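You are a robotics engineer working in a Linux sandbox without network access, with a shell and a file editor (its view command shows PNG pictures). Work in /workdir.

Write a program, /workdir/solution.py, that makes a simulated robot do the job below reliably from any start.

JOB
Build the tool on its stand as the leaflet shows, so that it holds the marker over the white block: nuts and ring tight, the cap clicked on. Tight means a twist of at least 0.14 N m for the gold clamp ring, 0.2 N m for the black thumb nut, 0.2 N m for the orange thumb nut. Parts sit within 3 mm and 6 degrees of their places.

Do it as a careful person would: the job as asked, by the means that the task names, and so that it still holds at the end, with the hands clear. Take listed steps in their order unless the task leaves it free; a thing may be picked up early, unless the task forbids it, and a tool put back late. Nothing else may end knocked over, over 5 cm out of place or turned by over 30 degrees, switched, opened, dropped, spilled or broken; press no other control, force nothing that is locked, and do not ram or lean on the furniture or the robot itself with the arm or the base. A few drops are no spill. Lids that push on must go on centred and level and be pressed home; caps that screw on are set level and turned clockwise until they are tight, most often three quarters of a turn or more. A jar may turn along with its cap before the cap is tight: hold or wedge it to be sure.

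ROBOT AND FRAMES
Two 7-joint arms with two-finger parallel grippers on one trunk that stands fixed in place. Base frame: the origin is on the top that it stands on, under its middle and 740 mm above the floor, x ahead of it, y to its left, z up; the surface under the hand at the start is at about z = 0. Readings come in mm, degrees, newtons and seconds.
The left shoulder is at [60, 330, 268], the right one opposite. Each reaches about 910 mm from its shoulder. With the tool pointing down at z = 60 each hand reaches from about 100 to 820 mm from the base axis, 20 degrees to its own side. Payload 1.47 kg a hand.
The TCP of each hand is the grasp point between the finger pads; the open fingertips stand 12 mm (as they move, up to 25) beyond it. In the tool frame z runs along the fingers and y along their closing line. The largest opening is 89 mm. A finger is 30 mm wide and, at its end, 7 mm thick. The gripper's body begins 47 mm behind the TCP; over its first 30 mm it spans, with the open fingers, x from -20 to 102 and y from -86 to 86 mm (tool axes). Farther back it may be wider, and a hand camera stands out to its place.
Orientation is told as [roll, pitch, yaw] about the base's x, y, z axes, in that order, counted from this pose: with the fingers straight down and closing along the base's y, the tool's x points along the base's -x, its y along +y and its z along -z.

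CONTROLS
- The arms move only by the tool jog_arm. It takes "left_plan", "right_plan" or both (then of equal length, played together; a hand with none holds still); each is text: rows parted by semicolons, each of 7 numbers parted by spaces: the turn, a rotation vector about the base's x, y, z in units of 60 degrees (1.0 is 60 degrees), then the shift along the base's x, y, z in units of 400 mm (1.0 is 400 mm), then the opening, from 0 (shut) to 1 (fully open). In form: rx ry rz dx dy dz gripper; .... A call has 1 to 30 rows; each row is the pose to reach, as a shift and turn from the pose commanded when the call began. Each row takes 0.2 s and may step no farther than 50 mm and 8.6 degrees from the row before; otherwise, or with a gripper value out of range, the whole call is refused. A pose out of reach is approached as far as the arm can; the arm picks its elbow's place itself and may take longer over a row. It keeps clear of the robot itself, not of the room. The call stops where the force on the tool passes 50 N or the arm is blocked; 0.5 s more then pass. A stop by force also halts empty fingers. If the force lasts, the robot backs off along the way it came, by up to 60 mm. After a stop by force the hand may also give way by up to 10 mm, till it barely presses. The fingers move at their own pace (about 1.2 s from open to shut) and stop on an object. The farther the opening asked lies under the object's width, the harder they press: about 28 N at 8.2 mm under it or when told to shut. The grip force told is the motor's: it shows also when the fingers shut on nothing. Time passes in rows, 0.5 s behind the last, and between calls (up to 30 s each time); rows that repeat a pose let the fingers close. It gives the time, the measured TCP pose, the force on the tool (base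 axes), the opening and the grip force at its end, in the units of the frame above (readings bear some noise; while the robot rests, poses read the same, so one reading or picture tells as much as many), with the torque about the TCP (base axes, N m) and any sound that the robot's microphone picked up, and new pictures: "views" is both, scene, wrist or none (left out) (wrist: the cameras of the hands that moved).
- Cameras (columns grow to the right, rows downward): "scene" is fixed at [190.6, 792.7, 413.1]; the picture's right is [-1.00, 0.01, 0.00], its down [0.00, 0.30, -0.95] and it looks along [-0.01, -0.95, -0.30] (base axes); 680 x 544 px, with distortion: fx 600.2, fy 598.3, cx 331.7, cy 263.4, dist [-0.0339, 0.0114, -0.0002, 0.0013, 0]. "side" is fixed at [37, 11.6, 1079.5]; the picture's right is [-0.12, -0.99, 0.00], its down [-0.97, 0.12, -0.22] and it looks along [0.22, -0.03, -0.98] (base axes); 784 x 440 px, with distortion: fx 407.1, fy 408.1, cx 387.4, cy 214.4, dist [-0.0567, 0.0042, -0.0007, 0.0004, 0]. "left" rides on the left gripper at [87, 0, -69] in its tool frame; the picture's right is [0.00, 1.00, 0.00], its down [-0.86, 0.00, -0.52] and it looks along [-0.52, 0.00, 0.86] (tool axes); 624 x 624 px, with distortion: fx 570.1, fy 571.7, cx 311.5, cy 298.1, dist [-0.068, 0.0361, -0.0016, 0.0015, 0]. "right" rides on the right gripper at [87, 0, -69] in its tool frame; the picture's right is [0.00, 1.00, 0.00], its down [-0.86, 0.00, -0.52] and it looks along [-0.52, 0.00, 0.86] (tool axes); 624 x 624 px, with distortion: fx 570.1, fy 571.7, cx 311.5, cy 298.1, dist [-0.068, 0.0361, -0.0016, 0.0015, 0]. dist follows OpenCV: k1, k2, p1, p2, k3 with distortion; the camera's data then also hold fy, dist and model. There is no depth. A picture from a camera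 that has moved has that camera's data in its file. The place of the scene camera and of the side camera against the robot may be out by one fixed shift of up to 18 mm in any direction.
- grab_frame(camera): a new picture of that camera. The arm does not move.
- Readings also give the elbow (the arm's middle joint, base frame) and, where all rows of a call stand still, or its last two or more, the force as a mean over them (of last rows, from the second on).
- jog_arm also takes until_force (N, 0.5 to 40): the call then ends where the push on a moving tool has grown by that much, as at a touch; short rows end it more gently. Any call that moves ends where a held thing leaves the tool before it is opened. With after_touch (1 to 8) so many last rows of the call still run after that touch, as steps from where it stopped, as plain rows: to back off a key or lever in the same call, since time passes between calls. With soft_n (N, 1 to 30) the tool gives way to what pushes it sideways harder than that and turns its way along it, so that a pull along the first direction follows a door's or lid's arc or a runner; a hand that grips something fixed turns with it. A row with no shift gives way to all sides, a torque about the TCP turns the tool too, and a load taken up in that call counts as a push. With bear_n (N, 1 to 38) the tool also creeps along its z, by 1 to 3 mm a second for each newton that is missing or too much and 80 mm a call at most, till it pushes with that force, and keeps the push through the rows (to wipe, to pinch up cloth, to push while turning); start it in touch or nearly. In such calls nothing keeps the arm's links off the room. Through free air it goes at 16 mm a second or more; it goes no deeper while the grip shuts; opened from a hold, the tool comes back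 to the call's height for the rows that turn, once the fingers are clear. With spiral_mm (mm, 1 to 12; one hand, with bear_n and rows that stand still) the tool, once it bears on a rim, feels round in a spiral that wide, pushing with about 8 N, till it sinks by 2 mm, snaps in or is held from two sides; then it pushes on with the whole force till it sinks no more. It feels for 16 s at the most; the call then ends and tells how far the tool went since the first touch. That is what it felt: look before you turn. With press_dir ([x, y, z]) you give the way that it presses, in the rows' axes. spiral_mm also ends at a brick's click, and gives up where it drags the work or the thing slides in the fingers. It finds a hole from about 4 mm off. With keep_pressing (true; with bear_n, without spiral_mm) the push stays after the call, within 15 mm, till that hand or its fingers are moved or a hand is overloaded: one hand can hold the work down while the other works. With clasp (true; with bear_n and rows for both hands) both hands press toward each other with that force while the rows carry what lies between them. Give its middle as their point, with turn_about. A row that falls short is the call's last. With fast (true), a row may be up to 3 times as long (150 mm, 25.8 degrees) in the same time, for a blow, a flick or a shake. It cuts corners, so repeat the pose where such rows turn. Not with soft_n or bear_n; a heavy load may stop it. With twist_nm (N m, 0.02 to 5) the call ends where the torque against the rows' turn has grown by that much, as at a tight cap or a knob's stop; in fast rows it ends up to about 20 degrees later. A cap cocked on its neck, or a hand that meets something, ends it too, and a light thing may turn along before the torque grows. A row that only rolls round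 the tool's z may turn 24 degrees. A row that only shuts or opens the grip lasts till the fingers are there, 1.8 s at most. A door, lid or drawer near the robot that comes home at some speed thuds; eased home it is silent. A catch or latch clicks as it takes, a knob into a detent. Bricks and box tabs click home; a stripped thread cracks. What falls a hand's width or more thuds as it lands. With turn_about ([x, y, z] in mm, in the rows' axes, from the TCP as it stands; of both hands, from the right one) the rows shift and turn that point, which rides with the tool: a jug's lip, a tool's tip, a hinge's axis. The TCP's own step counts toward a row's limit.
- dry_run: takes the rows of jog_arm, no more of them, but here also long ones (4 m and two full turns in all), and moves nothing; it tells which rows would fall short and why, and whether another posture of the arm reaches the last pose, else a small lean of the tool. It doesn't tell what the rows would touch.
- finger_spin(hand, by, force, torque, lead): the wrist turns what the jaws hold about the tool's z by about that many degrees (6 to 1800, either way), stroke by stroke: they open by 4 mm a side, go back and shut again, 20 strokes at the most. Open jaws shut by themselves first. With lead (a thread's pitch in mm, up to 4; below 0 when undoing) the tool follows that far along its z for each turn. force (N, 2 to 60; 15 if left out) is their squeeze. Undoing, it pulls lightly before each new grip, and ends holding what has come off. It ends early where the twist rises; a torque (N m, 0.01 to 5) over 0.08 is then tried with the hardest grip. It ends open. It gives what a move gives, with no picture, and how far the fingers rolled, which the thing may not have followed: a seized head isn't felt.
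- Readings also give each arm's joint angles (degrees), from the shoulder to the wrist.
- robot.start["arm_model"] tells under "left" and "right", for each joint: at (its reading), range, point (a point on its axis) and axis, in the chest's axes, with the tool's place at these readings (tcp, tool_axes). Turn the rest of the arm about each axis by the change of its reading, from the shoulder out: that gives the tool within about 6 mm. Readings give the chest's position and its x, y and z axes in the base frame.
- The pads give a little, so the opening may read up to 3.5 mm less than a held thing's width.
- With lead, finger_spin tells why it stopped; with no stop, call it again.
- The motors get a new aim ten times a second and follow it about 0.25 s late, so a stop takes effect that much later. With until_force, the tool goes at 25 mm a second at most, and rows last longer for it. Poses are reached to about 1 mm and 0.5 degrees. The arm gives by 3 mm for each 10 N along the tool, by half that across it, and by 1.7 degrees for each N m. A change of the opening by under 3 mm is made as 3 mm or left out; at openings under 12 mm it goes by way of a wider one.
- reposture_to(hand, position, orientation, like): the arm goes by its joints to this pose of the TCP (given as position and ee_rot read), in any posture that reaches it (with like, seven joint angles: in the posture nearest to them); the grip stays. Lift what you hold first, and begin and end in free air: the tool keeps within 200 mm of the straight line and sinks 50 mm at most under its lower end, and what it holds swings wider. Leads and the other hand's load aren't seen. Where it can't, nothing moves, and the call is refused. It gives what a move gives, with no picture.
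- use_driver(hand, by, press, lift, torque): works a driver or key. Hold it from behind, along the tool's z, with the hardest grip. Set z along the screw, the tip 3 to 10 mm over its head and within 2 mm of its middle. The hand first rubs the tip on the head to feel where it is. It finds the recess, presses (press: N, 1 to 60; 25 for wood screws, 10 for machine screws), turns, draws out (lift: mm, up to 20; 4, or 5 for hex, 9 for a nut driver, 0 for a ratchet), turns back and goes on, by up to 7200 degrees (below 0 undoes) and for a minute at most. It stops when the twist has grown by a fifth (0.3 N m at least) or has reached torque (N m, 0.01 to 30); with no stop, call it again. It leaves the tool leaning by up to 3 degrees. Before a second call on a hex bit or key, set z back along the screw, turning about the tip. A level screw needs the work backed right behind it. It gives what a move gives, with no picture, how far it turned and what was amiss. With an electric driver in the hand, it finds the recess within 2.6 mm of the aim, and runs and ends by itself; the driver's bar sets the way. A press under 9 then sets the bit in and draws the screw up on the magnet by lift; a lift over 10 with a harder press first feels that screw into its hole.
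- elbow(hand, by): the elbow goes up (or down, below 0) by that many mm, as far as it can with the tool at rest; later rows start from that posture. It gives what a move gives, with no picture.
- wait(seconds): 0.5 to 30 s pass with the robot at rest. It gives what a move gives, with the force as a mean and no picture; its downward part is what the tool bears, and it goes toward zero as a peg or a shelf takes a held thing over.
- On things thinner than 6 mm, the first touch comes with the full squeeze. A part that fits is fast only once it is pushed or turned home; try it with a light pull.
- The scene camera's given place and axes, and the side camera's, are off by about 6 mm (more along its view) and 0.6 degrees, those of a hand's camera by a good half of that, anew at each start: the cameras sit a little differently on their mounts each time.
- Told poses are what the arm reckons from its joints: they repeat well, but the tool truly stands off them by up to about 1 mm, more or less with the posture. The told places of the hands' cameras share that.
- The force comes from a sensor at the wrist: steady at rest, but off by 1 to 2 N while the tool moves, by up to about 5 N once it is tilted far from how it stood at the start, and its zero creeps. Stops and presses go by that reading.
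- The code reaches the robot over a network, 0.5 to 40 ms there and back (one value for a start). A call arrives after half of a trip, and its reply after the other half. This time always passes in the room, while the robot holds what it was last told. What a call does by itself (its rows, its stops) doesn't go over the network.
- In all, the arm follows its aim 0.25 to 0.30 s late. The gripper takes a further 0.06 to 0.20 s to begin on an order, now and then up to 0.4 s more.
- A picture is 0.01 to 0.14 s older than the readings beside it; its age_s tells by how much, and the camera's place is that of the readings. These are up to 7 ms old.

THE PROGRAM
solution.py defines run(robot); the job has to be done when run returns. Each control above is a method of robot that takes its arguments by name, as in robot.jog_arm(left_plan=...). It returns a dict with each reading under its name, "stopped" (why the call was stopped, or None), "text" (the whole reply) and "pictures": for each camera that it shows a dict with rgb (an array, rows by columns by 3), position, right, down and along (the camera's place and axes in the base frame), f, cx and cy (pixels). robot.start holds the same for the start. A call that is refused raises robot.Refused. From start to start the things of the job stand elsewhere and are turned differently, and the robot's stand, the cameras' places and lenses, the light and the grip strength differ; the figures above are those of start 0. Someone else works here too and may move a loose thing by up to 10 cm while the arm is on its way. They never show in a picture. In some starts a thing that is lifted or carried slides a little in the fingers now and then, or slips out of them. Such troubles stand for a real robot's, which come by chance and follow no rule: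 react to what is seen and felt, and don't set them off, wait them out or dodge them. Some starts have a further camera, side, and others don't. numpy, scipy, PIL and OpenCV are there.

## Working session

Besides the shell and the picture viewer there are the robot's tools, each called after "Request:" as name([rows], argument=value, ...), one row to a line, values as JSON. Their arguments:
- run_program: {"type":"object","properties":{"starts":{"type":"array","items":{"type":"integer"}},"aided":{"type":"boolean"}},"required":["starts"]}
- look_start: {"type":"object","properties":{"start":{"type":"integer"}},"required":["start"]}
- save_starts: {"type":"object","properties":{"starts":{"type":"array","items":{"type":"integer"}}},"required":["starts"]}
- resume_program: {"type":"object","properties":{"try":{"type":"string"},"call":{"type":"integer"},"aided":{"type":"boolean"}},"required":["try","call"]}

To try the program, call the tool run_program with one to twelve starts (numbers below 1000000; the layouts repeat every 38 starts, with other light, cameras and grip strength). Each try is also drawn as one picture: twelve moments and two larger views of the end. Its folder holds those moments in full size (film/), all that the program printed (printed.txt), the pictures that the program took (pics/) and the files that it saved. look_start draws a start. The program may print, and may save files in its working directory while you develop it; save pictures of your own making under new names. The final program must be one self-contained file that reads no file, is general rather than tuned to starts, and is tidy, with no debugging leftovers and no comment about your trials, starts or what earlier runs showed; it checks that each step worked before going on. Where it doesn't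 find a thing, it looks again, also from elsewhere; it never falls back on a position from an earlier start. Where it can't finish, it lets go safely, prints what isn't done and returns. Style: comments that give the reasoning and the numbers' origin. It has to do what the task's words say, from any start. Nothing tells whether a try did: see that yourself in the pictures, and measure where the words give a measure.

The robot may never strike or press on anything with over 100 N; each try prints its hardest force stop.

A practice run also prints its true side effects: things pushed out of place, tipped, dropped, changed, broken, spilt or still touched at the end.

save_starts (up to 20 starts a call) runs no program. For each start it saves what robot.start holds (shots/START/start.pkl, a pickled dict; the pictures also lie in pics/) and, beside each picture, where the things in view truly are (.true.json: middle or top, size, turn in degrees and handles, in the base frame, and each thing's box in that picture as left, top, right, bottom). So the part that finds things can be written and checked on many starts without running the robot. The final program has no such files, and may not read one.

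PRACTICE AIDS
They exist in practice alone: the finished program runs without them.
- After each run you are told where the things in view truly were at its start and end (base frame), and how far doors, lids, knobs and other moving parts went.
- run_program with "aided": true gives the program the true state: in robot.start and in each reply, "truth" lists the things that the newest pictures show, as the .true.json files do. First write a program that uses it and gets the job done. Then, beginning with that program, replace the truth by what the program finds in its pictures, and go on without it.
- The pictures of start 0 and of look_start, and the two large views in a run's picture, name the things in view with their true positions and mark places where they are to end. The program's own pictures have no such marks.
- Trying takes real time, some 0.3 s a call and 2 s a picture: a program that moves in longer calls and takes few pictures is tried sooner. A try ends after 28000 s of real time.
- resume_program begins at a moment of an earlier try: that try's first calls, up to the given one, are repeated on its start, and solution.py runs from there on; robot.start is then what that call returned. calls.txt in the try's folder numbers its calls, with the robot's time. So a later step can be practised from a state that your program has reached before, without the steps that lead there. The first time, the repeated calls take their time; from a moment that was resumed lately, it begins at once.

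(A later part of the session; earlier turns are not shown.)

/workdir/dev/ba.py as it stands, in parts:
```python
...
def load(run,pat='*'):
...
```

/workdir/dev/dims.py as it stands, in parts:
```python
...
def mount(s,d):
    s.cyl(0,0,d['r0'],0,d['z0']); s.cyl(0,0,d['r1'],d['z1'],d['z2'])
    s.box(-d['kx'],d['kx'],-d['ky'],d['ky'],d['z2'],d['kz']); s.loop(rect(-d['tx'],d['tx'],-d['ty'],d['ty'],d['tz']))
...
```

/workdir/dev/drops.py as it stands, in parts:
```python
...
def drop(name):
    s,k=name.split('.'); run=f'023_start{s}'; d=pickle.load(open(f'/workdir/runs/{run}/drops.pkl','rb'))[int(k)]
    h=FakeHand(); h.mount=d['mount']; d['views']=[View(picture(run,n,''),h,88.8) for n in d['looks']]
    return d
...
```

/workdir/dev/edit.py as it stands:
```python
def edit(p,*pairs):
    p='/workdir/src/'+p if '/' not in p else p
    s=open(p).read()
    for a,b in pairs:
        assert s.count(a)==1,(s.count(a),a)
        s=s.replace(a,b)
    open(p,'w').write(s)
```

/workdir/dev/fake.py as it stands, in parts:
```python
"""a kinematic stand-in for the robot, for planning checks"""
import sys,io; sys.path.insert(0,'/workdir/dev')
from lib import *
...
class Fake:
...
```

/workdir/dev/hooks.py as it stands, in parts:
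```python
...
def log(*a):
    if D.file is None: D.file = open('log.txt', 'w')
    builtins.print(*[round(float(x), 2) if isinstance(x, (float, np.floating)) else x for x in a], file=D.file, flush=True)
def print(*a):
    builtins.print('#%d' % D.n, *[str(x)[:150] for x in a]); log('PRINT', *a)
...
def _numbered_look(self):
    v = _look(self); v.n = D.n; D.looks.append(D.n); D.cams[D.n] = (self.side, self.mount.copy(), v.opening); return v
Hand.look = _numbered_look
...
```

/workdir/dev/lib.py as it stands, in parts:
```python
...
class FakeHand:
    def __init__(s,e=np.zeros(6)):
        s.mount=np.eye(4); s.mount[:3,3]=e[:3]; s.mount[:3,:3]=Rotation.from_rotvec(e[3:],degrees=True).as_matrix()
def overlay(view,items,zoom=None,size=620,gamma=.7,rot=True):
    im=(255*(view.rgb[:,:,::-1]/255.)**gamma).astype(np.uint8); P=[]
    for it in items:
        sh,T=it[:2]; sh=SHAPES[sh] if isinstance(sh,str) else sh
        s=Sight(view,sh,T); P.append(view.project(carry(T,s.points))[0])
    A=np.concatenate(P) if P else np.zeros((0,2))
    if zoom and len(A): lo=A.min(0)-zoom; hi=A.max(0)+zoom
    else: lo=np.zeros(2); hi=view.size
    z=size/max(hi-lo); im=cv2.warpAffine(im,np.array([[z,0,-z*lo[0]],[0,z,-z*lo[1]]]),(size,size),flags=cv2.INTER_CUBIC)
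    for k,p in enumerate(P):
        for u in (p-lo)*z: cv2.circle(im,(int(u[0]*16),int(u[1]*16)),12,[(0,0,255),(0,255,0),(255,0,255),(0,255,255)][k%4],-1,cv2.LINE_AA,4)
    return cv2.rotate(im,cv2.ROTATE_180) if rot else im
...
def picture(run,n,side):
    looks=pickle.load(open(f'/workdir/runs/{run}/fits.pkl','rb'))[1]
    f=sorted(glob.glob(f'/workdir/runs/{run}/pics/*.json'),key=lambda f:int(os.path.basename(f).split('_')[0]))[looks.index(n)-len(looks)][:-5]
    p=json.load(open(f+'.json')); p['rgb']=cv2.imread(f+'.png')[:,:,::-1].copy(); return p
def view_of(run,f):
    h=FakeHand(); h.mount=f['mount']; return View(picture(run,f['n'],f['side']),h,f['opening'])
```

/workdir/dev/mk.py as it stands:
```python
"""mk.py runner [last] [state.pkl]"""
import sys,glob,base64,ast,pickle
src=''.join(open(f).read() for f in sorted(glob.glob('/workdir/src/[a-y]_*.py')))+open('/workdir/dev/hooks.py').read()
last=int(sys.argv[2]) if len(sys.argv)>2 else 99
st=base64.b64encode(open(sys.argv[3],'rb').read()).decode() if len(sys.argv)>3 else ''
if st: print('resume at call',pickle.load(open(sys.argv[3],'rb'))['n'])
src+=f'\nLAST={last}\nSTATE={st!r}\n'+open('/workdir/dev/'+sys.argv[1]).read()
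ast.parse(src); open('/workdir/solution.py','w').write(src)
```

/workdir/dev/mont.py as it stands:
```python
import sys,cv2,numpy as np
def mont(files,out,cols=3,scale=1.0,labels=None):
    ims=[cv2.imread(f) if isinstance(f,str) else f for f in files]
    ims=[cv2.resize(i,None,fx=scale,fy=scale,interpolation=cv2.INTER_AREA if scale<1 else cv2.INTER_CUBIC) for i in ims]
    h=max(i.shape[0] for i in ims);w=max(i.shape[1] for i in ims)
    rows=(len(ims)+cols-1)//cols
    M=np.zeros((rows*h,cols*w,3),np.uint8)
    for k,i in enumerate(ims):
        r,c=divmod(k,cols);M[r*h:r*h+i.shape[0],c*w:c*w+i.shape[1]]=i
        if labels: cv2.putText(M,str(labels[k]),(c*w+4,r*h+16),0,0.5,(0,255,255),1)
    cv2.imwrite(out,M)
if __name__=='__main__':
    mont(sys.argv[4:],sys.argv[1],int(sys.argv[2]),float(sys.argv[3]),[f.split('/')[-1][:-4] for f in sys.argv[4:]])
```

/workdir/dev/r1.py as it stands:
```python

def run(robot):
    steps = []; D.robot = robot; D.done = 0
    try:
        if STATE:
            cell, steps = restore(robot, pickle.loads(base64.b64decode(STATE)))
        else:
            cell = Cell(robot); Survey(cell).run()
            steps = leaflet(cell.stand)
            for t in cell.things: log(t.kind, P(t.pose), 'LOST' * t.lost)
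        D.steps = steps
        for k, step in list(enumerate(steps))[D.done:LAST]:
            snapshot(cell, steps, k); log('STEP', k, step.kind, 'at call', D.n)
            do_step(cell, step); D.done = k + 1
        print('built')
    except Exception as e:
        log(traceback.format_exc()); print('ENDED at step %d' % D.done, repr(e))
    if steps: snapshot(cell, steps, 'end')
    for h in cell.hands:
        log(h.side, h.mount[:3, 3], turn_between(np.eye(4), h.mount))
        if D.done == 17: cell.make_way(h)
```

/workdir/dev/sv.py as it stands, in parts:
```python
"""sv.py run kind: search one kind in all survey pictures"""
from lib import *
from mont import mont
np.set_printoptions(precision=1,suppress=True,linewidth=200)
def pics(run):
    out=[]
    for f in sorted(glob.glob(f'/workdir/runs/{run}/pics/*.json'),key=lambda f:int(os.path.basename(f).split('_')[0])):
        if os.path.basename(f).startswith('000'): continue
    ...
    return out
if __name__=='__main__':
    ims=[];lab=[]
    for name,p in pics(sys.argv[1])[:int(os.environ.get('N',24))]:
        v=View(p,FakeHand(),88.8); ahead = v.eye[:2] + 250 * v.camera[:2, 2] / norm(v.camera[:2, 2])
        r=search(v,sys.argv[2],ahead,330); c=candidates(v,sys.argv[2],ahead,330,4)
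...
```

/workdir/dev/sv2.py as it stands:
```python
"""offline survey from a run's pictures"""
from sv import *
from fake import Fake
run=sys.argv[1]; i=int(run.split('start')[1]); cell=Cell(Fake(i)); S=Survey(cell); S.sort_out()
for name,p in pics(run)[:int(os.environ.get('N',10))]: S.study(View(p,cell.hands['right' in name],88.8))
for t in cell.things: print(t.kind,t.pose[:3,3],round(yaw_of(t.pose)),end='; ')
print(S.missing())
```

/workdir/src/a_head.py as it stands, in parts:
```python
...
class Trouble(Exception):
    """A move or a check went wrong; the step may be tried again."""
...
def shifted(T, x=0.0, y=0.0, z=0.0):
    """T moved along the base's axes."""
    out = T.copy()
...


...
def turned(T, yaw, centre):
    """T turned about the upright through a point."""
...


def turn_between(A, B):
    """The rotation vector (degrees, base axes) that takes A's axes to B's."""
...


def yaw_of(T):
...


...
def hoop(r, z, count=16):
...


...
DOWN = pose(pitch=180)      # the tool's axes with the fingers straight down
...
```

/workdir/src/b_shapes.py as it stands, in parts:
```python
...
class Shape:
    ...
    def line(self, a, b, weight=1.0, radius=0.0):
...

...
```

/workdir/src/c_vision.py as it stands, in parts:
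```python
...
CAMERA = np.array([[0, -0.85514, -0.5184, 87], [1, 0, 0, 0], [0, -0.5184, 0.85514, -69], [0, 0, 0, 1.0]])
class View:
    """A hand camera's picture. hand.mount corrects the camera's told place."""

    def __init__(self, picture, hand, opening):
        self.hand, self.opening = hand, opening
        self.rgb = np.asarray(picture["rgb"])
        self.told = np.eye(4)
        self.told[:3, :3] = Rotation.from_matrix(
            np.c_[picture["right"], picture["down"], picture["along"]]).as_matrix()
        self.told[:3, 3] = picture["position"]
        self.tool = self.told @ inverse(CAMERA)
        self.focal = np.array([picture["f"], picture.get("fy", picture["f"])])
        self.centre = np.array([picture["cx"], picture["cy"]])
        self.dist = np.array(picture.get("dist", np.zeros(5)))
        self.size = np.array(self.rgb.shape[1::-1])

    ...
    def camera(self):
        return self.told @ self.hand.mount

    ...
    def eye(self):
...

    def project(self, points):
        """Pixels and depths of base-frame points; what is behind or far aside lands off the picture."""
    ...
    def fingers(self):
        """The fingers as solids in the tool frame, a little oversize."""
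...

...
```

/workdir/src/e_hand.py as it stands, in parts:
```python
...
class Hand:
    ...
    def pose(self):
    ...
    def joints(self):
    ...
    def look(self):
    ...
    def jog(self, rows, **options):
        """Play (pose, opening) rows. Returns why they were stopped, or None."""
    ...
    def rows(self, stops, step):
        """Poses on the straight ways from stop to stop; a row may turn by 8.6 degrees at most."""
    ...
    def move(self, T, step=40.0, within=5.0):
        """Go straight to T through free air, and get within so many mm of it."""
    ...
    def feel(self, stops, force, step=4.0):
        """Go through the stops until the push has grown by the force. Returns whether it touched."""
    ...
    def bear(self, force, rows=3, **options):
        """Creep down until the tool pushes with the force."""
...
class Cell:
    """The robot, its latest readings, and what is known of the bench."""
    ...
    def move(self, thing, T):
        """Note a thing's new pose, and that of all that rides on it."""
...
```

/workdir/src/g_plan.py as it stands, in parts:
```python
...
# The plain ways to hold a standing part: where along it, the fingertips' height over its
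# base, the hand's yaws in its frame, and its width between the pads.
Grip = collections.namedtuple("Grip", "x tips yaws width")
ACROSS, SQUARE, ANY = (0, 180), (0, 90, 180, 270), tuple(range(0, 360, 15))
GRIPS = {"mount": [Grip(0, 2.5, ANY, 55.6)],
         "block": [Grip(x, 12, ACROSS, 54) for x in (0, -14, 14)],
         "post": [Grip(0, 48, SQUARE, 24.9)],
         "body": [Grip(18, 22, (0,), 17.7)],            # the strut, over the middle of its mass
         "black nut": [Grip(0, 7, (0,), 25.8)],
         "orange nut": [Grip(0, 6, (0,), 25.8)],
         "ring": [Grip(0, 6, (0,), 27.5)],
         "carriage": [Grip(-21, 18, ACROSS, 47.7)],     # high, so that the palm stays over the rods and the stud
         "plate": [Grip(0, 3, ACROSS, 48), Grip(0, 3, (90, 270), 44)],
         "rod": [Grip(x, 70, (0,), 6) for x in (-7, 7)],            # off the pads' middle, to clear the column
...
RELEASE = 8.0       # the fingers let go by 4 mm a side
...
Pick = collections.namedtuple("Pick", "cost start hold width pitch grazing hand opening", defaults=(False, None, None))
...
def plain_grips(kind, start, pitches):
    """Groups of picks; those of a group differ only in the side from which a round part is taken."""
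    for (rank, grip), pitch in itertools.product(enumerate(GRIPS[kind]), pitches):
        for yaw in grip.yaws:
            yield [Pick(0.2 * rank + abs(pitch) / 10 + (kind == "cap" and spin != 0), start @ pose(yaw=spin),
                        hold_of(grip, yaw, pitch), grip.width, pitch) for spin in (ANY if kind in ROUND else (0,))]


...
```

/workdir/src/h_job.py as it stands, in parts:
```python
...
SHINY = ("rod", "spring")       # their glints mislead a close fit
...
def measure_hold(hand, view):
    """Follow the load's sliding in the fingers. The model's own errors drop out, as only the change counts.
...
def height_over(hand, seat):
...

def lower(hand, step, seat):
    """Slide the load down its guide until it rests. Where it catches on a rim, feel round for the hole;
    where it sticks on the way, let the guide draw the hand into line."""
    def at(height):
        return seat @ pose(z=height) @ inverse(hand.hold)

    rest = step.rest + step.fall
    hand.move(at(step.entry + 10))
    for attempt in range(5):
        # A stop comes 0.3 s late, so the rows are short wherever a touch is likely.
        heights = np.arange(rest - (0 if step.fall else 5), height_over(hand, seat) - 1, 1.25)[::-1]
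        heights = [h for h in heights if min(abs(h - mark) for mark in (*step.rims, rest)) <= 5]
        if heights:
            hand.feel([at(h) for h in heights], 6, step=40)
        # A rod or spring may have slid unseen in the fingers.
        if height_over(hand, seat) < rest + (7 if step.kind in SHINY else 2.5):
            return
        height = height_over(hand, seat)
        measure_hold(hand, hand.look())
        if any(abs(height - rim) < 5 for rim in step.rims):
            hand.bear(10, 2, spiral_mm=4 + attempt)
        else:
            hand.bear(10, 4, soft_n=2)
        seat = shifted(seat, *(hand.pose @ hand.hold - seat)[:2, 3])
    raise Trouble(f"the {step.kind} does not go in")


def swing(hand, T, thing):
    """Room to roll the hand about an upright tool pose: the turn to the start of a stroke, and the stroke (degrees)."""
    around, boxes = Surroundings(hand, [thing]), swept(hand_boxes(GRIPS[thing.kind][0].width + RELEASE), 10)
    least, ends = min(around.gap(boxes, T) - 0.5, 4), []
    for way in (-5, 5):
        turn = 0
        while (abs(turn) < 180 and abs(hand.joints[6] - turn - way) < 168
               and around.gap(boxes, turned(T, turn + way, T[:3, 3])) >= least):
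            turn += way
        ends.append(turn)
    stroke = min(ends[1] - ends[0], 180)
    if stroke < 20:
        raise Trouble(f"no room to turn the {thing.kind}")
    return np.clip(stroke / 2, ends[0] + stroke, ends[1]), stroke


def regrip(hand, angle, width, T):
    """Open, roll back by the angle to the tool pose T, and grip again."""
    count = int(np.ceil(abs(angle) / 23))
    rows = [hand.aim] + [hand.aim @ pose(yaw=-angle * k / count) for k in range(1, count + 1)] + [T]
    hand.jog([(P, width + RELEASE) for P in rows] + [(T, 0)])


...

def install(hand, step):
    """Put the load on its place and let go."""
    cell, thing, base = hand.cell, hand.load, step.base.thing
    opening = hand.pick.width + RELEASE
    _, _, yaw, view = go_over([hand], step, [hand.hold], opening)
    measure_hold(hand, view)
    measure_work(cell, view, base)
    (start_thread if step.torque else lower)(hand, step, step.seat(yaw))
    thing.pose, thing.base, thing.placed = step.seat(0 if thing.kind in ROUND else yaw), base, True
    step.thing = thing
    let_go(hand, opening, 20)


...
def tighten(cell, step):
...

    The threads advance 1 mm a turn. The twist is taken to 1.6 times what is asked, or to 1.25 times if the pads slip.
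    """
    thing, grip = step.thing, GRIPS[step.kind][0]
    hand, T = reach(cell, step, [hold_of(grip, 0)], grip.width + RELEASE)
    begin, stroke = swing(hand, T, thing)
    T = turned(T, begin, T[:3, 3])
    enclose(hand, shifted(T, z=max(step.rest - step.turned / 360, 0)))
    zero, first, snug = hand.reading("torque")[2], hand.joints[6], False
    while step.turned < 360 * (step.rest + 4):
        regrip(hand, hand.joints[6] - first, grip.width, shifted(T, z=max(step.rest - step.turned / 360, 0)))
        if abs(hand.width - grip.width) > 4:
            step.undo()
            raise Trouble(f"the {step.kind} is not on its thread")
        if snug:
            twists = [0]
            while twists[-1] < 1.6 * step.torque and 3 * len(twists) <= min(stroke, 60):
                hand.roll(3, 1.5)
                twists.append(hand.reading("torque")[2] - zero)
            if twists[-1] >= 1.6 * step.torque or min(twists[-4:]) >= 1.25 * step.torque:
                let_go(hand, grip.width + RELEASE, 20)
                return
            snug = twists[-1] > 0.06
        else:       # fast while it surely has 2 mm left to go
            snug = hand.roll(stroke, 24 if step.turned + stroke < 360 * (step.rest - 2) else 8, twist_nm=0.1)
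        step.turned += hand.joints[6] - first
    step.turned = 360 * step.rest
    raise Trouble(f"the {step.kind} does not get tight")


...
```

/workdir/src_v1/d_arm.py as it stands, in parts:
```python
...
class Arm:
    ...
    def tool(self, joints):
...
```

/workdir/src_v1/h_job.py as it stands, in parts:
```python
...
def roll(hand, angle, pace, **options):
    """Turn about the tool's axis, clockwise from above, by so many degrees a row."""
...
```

View /workdir/view/a.png

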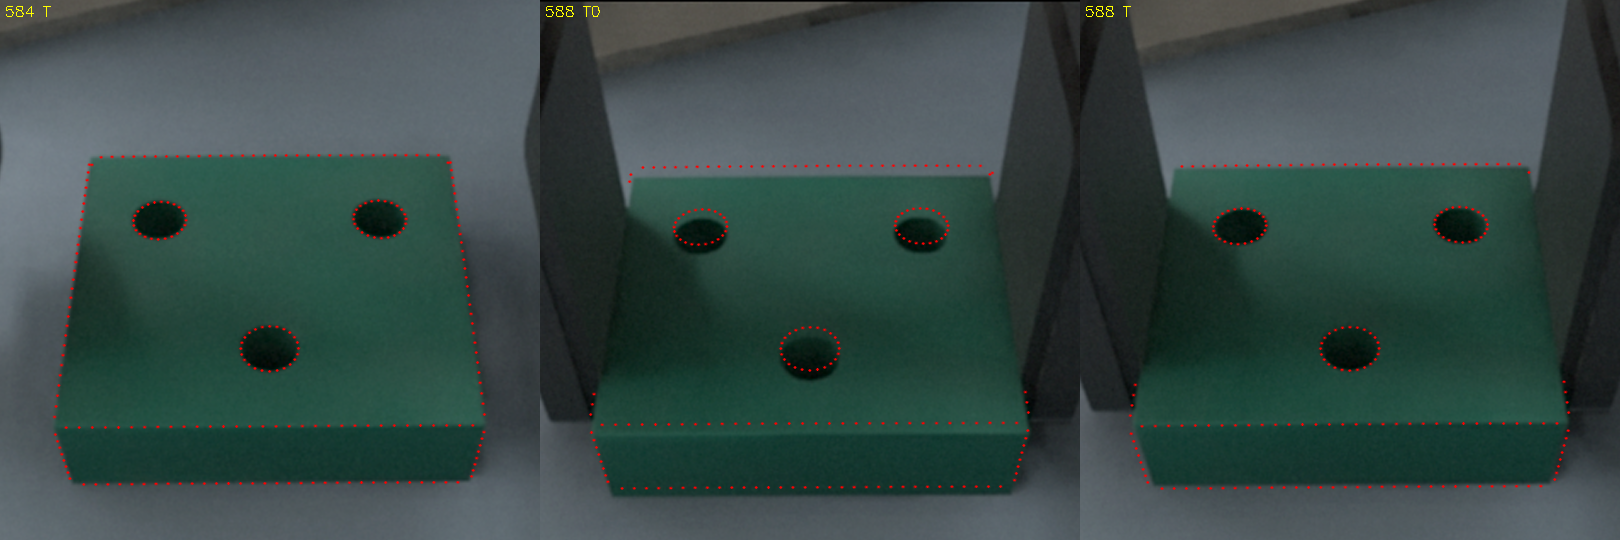

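```bash
cd /workdir; cat > /tmp/v.py <<'EOF'
import sys; sys.path.insert(0,'/workdir/dev')
from lib import *
from mont import mont
np.set_printoptions(precision=2,suppress=True,linewidth=200)
run='025_start10'; fits,looks,cams=pickle.load(open(f'/workdir/runs/{run}/fits.pkl','rb')); ims=[];lab=[]
for pair in ((584,588),(500,504)):
  V=[view_of(run,[f for f in fits if f['n']==n][0]) for n in pair]
  c=[f for f in fits if f['n']==pair[0]][0]['T'][:3,3]
  for v in V:
    print(v.told[:3,3],turn_between(V[0].told,v.told), picture(run,pair[V.index(v)],'').get('age_s'))
  g=np.arange(-130,130,.5); x,y=np.meshgrid(c[0]+g,c[1]+g)
  pl=[cv2.remap(v.smooth,v.project(np.stack([x,y,0*x],-1))[0].astype(np.float32),None,cv2.INTER_LINEAR).mean(2) for v in V]
  ims.append(np.clip(np.dstack([pl[0],pl[1],pl[0]])*1.8,0,255).astype(np.uint8)); lab.append(str(pair))
mont(ims,'/workdir/view/a.png',2,1.5,lab)
EOF
python /tmp/v.py
```

```text
[ 561.7 -642.   107.7] [0. 0. 0.] 0.055
[ 561.4 -641.9   96.4] [-0.03 -0.05 -0.01] 0.057
[ 432.4 -357.7  131.9] [0. 0. 0.] 0.026
[ 432.1 -357.   111. ] [-0.01 -0.08  0.01] 0.045
```

View /workdir/view/a.png

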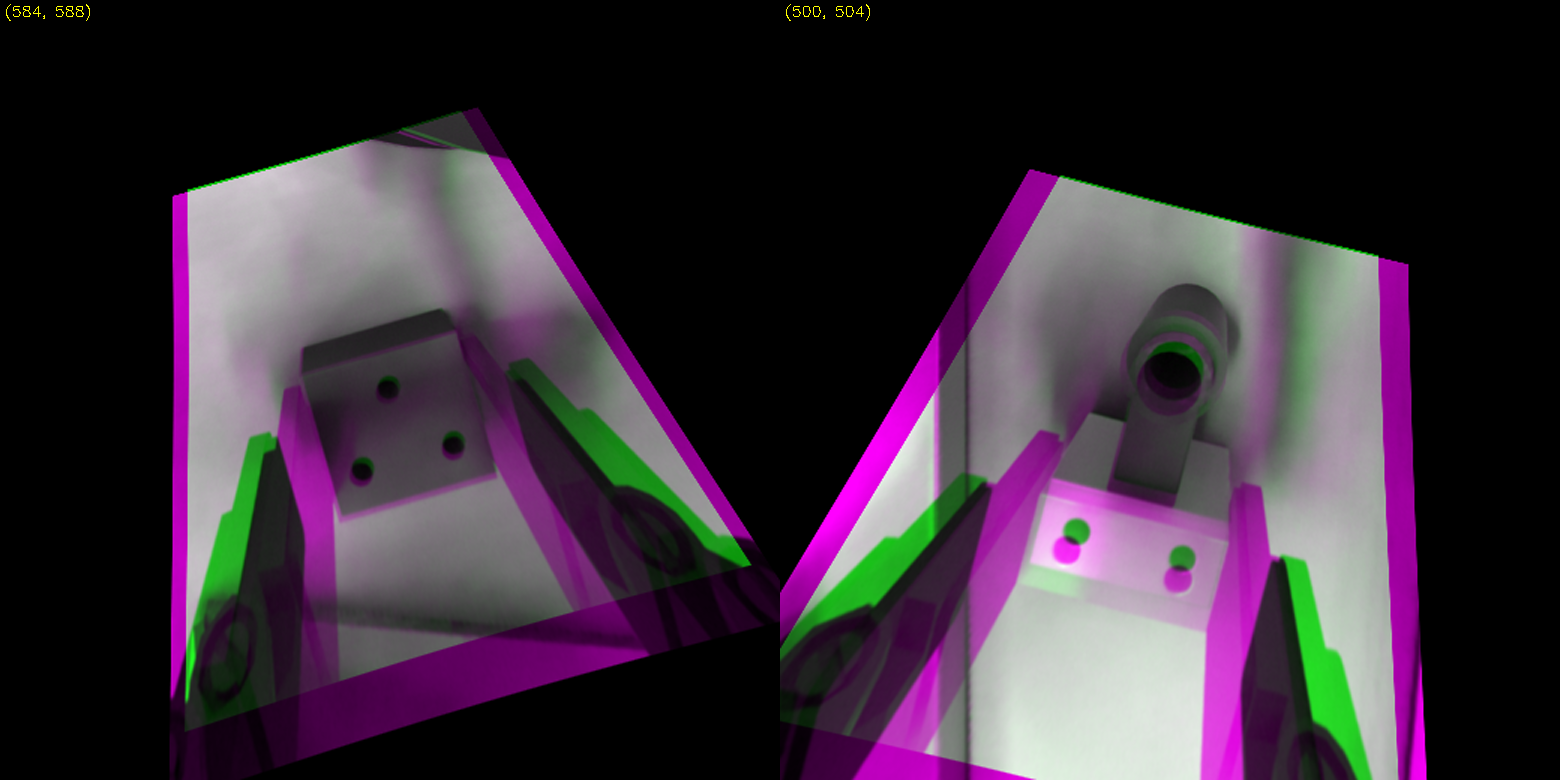

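```bash
cd /workdir; cat > /tmp/v.py <<'EOF'
import sys; sys.path.insert(0,'/workdir/dev')
from fake import *
for i in (0,1,2,3,10,11,12,21):
    c=Cell(Fake(i))
    for h in c.hands:
        v=View(c.readings['pictures'][h.side],h,88.8); E=inverse(h.pose)@v.tool
        print(i,h.side,E[:3,3],turn_between(np.eye(4),E),end='   ')
    print()
EOF
python /tmp/v.py; grep -n "CAMERA\|\.tool\b" src_v1/*.py | head -40
```

```text
0 left [-0.4   0.59 -0.3 ] [ 0.05  0.   -0.03]   0 right [-1.7  -0.03 -1.1 ] [ 0.09 -0.    0.01]   
1 left [-0.13  0.36 -0.54] [-0.1   0.07  0.05]   1 right [-0.95  0.49 -1.04] [-0.05  0.04 -0.01]   
2 left [ 0.47 -0.07 -0.19] [ 0.03  0.14 -0.07]   2 right [ 0.02  0.93 -0.85] [0.04 0.1  0.02]   
3 left [-0.74  0.41 -0.55] [-0.08 -0.03 -0.04]   3 right [-1.16 -0.08 -0.85] [-0.05  0.03 -0.04]   
10 left [ 0.1  -0.43 -0.48] [-0.07  0.08  0.07]   10 right [ 0.82  0.38 -1.04] [-0.02  0.1   0.04]   
11 left [-0.82  0.49 -0.59] [ 0.04  0.17 -0.06]   11 right [-0.84 -1.08 -0.81] [-0.02  0.13 -0.03]   
12 left [-0.85  0.37 -0.66] [-0.01  0.06 -0.08]   12 right [-1.47 -0.49 -1.26] [ 0.05  0.03 -0.08]   
21 left [-0.47  0.43 -0.36] [-0.02  0.03  0.06]   21 right [-1.27 -0.14 -1.06] [-0.07  0.03  0.01]   
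src_v1/c_vision.py:5:CAMERA = np.array([[0, -0.85514, -0.5184, 87], [1, 0, 0, 0], [0, -0.5184, 0.85514, -69], [0, 0, 0, 1.0]])
src_v1/c_vision.py:18:        self.tool = self.told @ inverse(CAMERA)
src_v1/c_vision.py:54:        to_tool = inverse(self.tool)
src_v1/c_vision.py:62:            corners = carry(self.tool, list(itertools.product(*box.T)))
src_v1/e_hand.py:215:            poses = arm.tool(path)
src_v1/e_hand.py:261:            self.reposture(self.arm.tool(q), q)
src_v1/f_survey.py:25:    local = carry(inverse(tool @ CAMERA), points)
src_v1/f_survey.py:45:            expected = stand_pose if is_stand else view.tool
src_v1/f_survey.py:88:                                        carry(back @ tool, CAMERA[:3, 3]), -12)
src_v1/f_survey.py:94:        seen = sum(self.shown(view.tool) * 1 for view in self.views) + np.zeros(len(self.spots))
src_v1/h_job.py:73:    T, support = fit(view, thing.shape, view.tool @ hand.seen, IN_HAND, (10, 6, 4, 3, 2, 2), axes=view.tool)
src_v1/h_job.py:74:    seen = inverse(view.tool) @ T
src_v1/h_job.py:76:    thing.pose = view.tool @ hand.hold
src_v1/h_job.py:97:    hand.load, hand.hold = thing, inverse(view.tool) @ thing.pose
src_v1/h_job.py:101:        T = fit(view, thing.shape, view.tool @ hand.hold, free, (10, 6, 4, 3, 2, 2))[0]
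src_v1/h_job.py:102:        hand.hold = inverse(view.tool) @ T
src_v1/h_job.py:103:        hand.seen = inverse(view.tool) @ fit(view, thing.shape, T, IN_HAND, (4, 3, 2, 2), axes=view.tool)[0]
src_v1/h_job.py:134:    thing.pose = view.tool @ hand.hold
```

```bash
cd /workdir; cat > /tmp/v.py <<'EOF'
import sys,re; sys.path.insert(0,'/workdir/dev')
from fake import *
run='025_start10'; fits,looks,cams=pickle.load(open(f'/workdir/runs/{run}/fits.pkl','rb'))
last={}; rows={'left':[],'right':[]}
for l in open(f'/workdir/runs/{run}/log.txt'):
    m_=re.match(r'  #(\d+) t\S+ \w+ ([lr]) \d+ (?:\{.*?\})? ?(\[.*?\]) (\[.*?\])',l)
    if m_: last[m_[2]]=(eval(m_[3]),eval(m_[4]))
    m_=re.match(r'  #(\d+) look (\w+)',l)
    if m_:
        p,r=last[m_[2][0]]; H=pose(*p,*r[::-1])@DOWN; v=View(picture(run,int(m_[1]),''),FakeHand(),88.8)
        rows[m_[2]].append(np.r_[int(m_[1]),p,r[2],v.tool[:3,3]-p,turn_between(H,v.tool)])
for s in rows:
    R=np.array(rows[s]); print(s,len(R),'mean',R[:,5:].mean(0),'sd',R[:,5:].std(0)); print(R[::max(len(R)//14,1)])
p=picture(run,588,''); print({k:v for k,v in p.items() if k!='rgb'})
EOF
python /tmp/v.py
```

```text
left 10 mean [-0.27 -0.22  0.54  0.02 -0.01 -0.06] sd [0.27 0.19 0.16 0.06 0.06 0.03]
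[[   5.    439.8   240.5   399.9  -150.1    -0.53   -0.41    0.43    0.09   -0.11   -0.01]
 [   7.    440.    240.3   399.8   149.8    -0.61   -0.35    0.51   -0.01   -0.1    -0.04]
 [  29.    357.8  -223.1   256.7  -150.     -0.58   -0.3     0.5     0.08    0.01   -0.06]
 [  41.    440.4   141.    399.7    30.1     0.3    -0.47    0.7     0.04    0.06   -0.06]
 [  43.    440.6   540.7   399.9   -30.     -0.11   -0.42    0.23    0.14    0.08   -0.03]
 [ 125.    439.2  -213.    187.8    84.2    -0.38   -0.18    0.47   -0.02   -0.02   -0.07]
 [ 127.    440.8  -213.2   105.     83.7    -0.41   -0.05    0.48   -0.01   -0.04   -0.06]
 [ 131.    441.4  -213.3    73.3    84.2    -0.17    0.13    0.89   -0.      0.07   -0.07]
 [ 134.    288.6  -148.1   220.5    89.8    -0.11    0.02    0.58   -0.05   -0.01   -0.09]
 [ 139.    290.   -149.6   240.2    89.8    -0.11   -0.16    0.61   -0.03   -0.01   -0.1 ]]
right 105 mean [-0.94  0.57  0.85  0.05  0.   -0.06] sd [0.2  0.21 0.17 0.07 0.06 0.03]
[[  11.    440.   -239.4   399.9  -179.9    -1.1     0.44    1.03    0.09   -0.01    0.  ]
 [  48.    138.6  -535.6   131.6    81.1    -0.79    0.67    0.85   -0.04    0.04   -0.04]
 [  68.    203.7  -504.2    28.8   128.2    -0.81    0.62    0.94    0.01   -0.06   -0.07]
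 [  97.    289.9  -351.3   102.1   105.1    -1.1     0.73    0.89    0.01   -0.02   -0.03]
 [ 148.    257.2   -51.1   104.8     7.     -0.78    0.4     0.63    0.04    0.05   -0.09]
 [ 171.    288.3  -252.5   193.7   -89.8    -1.21    0.28    0.53    0.18   -0.01   -0.03]
 [ 235.    289.   -149.6   198.9  -159.6    -1.45    0.69    1.03    0.09   -0.12   -0.05]
 [ 264.    319.1    -4.     31.6   135.1    -1.16    0.79    0.84   -0.01   -0.     -0.06]
 [ 447.    289.3  -290.7   241.1    90.1    -0.62    0.38    0.45    0.     -0.01   -0.09]
 [ 498.    411.7  -273.7   155.8   104.5    -0.69    0.66    0.75   -0.03   -0.03   -0.08]
 [ 520.    277.1  -319.1   227.3    89.1    -0.72    0.61    0.74   -0.04   -0.03   -0.02]
 [ 550.    287.5  -317.6   286.4   -90.9    -1.17    0.39    0.65    0.13   -0.03   -0.03]
 [ 582.    584.6  -558.7   141.4    74.1    -0.65    0.69    0.91   -0.02    0.      0.  ]
 [ 607.     95.   -119.1   145.6  -173.1    -1.17    0.35    0.84    0.1    -0.03    0.  ]
 [ 652.    287.6  -291.4   265.6  -105.8    -1.16    0.54    0.95    0.17   -0.01   -0.05]]
{'position': [561.4, -641.9, 96.4], 'right': [-0.9618, 0.2739, 0.0016], 'down': [0.2347, 0.8217, 0.5194], 'along': [0.141, 0.4999, -0.8545], 'f': 570.1, 'cx': 311.5, 'cy': 298.1, 'fy': 571.7, 'dist': [-0.068, 0.0361, -0.0016, 0.0015, 0], 'model': 'radial', 'age_s': 0.057}
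```

```bash
cd /workdir; cat > /tmp/ed.py <<'EOF'
import sys; sys.path.insert(0,'/workdir/dev')
from edit import edit
edit('c_vision.py',('''    """A hand camera's picture. hand.mount corrects the camera's told place."""
''','''    """A hand camera's picture. hand.mount corrects the camera's told place on the hand.

    The place that comes with a picture is about 1 mm off the frame in which
    the tool is read and moved, so it is reckoned from the tool's instead.
    """
'''),
('''        self.told = np.eye(4)
        self.told[:3, :3] = Rotation.from_matrix(
            np.c_[picture["right"], picture["down"], picture["along"]]).as_matrix()
        self.told[:3, 3] = picture["position"]
        self.tool = self.told @ inverse(CAMERA)
''','''        self.tool = pose(*hand.reading("position"))
        self.tool[:3, :3] = Rotation.from_matrix(
            np.c_[picture["right"], picture["down"], picture["along"]] @ CAMERA[:3, :3].T).as_matrix()
'''),('return self.told @ self.hand.mount','return self.tool @ CAMERA @ self.hand.mount'))
s=open('/workdir/src/h_job.py').read()
a=s.index('def lower('); b=s.index('def swing(')
s=s[:a]+'''# A hole's chamfer draws a part in from about 1.3 mm off; these shifts leave no gap out to 4 mm.
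ASIDE = np.r_[[(0, 0, 0)], hoop(1.6, 0, 6), hoop(3.1, 0, 12)]


def lower(hand, step, seat):
    """Slide the load down its guide until it rests. Where it catches on a rim, lift it and try again
    a little aside; where it sticks on the way, let the guide draw the hand into line."""
    def at(height):
        return shifted(seat, *ASIDE[catches]) @ pose(z=height) @ inverse(hand.hold)

    rest, height, catches, jams = step.rest + step.fall, step.entry + 7, 0, 0
    while catches < len(ASIDE) and jams < 4:
        hand.move(at(height + 3))
        # A stop comes 0.3 s late, so the rows are short wherever a touch is likely.
        heights = np.arange(rest - (0 if step.fall else 5), height + 2, 1.25)[::-1]
        hand.feel([at(h) for h in heights if min(abs(h - mark) for mark in (*step.rims, rest)) <= 5], 6, step=40)
        height = height_over(hand, seat)
        # A rod or spring may have slid unseen in the fingers.
        if height < rest + (7 if step.kind in SHINY else 2.5):
            return
        measure_hold(hand, hand.look())
        if any(abs(height - rim) < 5 for rim in step.rims):
            catches += 1
        else:
            hand.bear(10, 4, soft_n=2)
            seat, catches, jams = shifted(seat, *(hand.pose @ hand.hold - seat)[:2, 3]), 0, jams + 1
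        height = height_over(hand, seat)
    raise Trouble(f"the {step.kind} does not go in")


'''+s[b:]
a=s.index('def regrip('); b=s.index('def install(')
s=s[:a]+'''def rolled_from(hand, T):
    """How far the hand has rolled clockwise from the tool pose T."""
    return (yaw_of(T) - yaw_of(hand.pose) + 90) % 360 - 90


def regrip(hand, T, width):
    """Open, roll back to the tool pose T, and grip again. A row that only rolls may turn by 24 degrees."""
    angle = rolled_from(hand, T)
    rows = [hand.aim] + [T @ pose(yaw=left) for left in np.linspace(angle, 0, int(abs(angle) / 23) + 2)]
    hand.jog([(P, width + RELEASE) for P in rows] + [(T, 0)])


def start_thread(hand, step, seat):
    """Set a nut on its thread and turn it under a light push, until a pull no longer lifts it."""
    begin, stroke = swing(hand, seat @ inverse(hand.hold), hand.load)
    for aside in ASIDE[:7]:
        lower(hand, step, shifted(turned(seat, begin, seat[:3, 3]), *aside))
        for again in (True, False):
            T = hand.aim
            hand.roll(stroke, 12, bear_n=5)
            # The first 3 mm only take the push off; the next 3 pull with about 5 N.
            level = hand.pose[2, 3]
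            hand.jog([(shifted(hand.aim, z=1.5 * k), 0) for k in (1, 2, 3, 4, 4)])
            if hand.pose[2, 3] < level + 1.3:
                hand.jog([(shifted(hand.aim, z=-3), 0)] * 2)
                step.turned = stroke
                return
            if again and stroke < 90:       # a short stroke may end before the threads meet
                hand.move(shifted(hand.aim, z=level - hand.aim[2, 3]))
                regrip(hand, T, hand.held)
            else:
                hand.roll(-stroke, 12)
                break
    raise Trouble(f"the {step.kind} does not take its thread")


'''+s[b:]
open('/workdir/src/h_job.py','w').write(s)
edit('h_job.py',('''    zero, first, snug = hand.reading("torque")[2], hand.joints[6], False''','''    zero, snug = hand.reading("torque")[2], False'''),
('''regrip(hand, hand.joints[6] - first, grip.width, shifted(T, z=max(step.rest - step.turned / 360, 0)))''','''regrip(hand, shifted(T, z=max(step.rest - step.turned / 360, 0)), grip.width)'''),
('''step.turned += hand.joints[6] - first''','''step.turned += rolled_from(hand, T)'''))
edit('g_plan.py',('''         "carriage": [Grip(-21, 18, ACROSS, 47.7)],     # high, so that the palm stays over the rods and the stud
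''','''         # high, so that the palm stays over the rods and the stud; the second way hides the work from the camera
         "carriage": [Grip(-21, 18, (0,), 47.7), Grip(-21, 18, (180,), 47.7, 1.5)],
'''),('''# base, the hand's yaws in its frame, and its width between the pads.
Grip = collections.namedtuple("Grip", "x tips yaws width")''','''# base, the hand's yaws in its frame, its width between the pads, and a cost.
Grip = collections.namedtuple("Grip", "x tips yaws width cost", defaults=[0.0])'''),
('[Grip(x, 12, ACROSS, 54) for x in (0, -14, 14)]','[Grip(x, 12, ACROSS, 54, abs(x) / 50) for x in (0, -14, 14)]'),
('''    for (rank, grip), pitch in itertools.product(enumerate(GRIPS[kind]), pitches):''','''    for grip, pitch in itertools.product(GRIPS[kind], pitches):'''),
('Pick(0.2 * rank + abs(pitch)','Pick(grip.cost + abs(pitch)'))
# dev
edit('/workdir/dev/lib.py',('''        s.mount=np.eye(4); s.mount[:3,3]=e[:3]''','''        s.at=None; s.mount=np.eye(4); s.mount[:3,3]=e[:3]'''),
('''def overlay(''','''    def reading(s,name): return s.at
def told_view(p,h,opening=88.8,at=None):
    class H:
        side=getattr(h,'side','')
        def reading(s,n): return np.array(p['position'])-np.c_[p['right'],p['down'],p['along']]@CAMERA[:3,:3].T@CAMERA[:3,3] if at is None else at
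    v=View(p,H(),opening); v.hand=h; return v
def look_of(run,n):
    side,mount,opening,*at=pickle.load(open(f'/workdir/runs/{run}/fits.pkl','rb'))[2][n]
    h=FakeHand(); h.mount=mount; h.side=side; return told_view(picture(run,n,side),h,opening,*at)
def overlay('''),
("""    h=FakeHand(); h.mount=f['mount']; return View(picture(run,f['n'],f['side']),h,f['opening'])""","""    v=look_of(run,f['n']); v.hand.mount=f['mount']; return v"""))
edit('/workdir/dev/hooks.py',('(self.side, self.mount.copy(), v.opening)','(self.side, self.mount.copy(), v.opening, v.tool[:3, 3].copy())'))
edit('/workdir/dev/drops.py',("View(picture(run,n,''),h,88.8)","told_view(picture(run,n,''),h)"))
edit('/workdir/dev/sv.py',("View(p,FakeHand(),88.8)","told_view(p,FakeHand())"))
edit('/workdir/dev/sv2.py',("View(p,cell.hands['right' in name],88.8)","told_view(p,cell.hands['right' in name])"))
EOF
python /tmp/ed.py; grep -n "\.told" src/*; grep -n "start_thread\|> lower ring" -A12 runs/020_start10/log.txt | head -5; grep -n "bear_n': 5" -A2 runs/0{17,18,20}_start10/log.txt | cut -c1-170
```

```text
runs/017_start10/log.txt:231:  #142 t290/397 jog l 15 {'bear_n': 5} [290.0, -149.9, 138.1] [0.3, 0.1, 29.8] F [-2.5, 1.5, 4.5] M [0.12, 0.14, 0.02] w 25.6 28.2
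runs/017_start10/log.txt-232-after 5.32
runs/017_start10/log.txt-233-  #143 t292/400 jog l 6 {'until_force': 4} [290.0, -149.9, 138.1] [0.4, 0.1, 29.8] F [-1.9, -0.9, 0.8] M [0.08, 0.16, -0.01] w 25.6 28.0
--
runs/017_start10/log.txt:316:  #204 t433/594 jog l 4 {'bear_n': 5} [290.6, -204.8, 139.4] [-0.1, 0.1, 69.3] F [-0.9, 2.5, 4.7] M [0.08, 0.09, 0.03] w 25.3 27.9
runs/017_start10/log.txt-317-after 6.25
runs/017_start10/log.txt-318-  #205 t434/596 jog l 6 {'until_force': 4} [290.6, -204.7, 139.5] [-0.1, 0.1, 69.4] F [0.5, -0.3, 0.2] M [-0.01, 0.07, -0.02] w 25.3 27.9
--
runs/018_start10/log.txt:191:  #439 t896/911 jog l 15 {'bear_n': 5} [289.6, -291.0, 224.7] [0.0, -0.2, 74.6] F [-0.1, 4.7, 6.3] M [0.03, 0.05, 0.04] w 25.3 27.5
runs/018_start10/log.txt-192-after 5.67
runs/018_start10/log.txt-193-  #440 t897/915 jog l 6 {'until_force': 4} [289.6, -291.0, 224.7] [0.0, -0.2, 74.6] F [0.4, 3.0, 2.5] M [-0.04, 0.02, 0.04] w 25.3 28.1
--
runs/020_start10/log.txt:61:  #507 t1061/99 jog r 5 {'bear_n': 5} [286.5, -362.7, 174.0] [-0.3, 0.7, -120.9] F [-1.6, -1.5, 5.1] M [-0.01, 0.05, 0.02] w 28.2 27.8
runs/020_start10/log.txt-62-after 1.57
runs/020_start10/log.txt-63-  #508 t1063/103 jog r 6 {'until_force': 4} [286.1, -362.6, 174.2] [-0.2, 0.6, -120.8] F [0.2, -0.3, -0.6] M [-0.09, -0.07, -0.02] w 28.2 28.5
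--
runs/020_start10/log.txt:139:  #565 t1167/298 jog r 6 {'bear_n': 5} [286.5, -361.2, 252.1] [-0.1, -0.2, -165.1] F [-0.5, -0.1, 4.6] M [-0.13, -0.09, 0.01] w 15.4 27.5
runs/020_start10/log.txt-140-height 27.35
runs/020_start10/log.txt-141-  #566 t1169/302 jog r 6 {'bear_n': 10} [287.6, -360.8, 251.5] [0.1, -0.1, -165.2] F [-1.0, -1.1, 11.2] M [-0.21, -0.06, 0.01] w 15.4 27.3
```

```bash
cd /workdir; cat > /tmp/ed.py <<'EOF'
s=open('/workdir/src/h_job.py').read()
a=s.index('def start_thread('); b=s.index('def install(')
s=s[:a]+'''def start_thread(hand, step, seat):
    """Set a nut on its thread and turn it under a light push. If a pull then lifts it, try again a little aside."""
    begin, stroke = swing(hand, seat @ inverse(hand.hold), hand.load)
    for aside in ASIDE[:7]:
        lower(hand, step, shifted(turned(seat, begin, seat[:3, 3]), *aside))
        hand.roll(stroke, 12, bear_n=5)
        # The first 3 mm only take the push off; the next 3 pull with about 7 N.
        level = hand.pose[2, 3]
        hand.jog([(shifted(hand.aim, z=1.5 * k), 0) for k in (1, 2, 3, 4, 4)])
        if hand.pose[2, 3] < level + 1.3:
            hand.jog([(shifted(hand.aim, z=-3), 0)] * 2)
            step.turned = stroke
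            return
        hand.roll(-stroke, 12)
    raise Trouble(f"the {step.kind} does not take its thread")


'''+s[b:]
open('/workdir/src/h_job.py','w').write(s)
EOF
python /tmp/ed.py; python dev/mk.py r1.py 99
```

```text
(no output)
```

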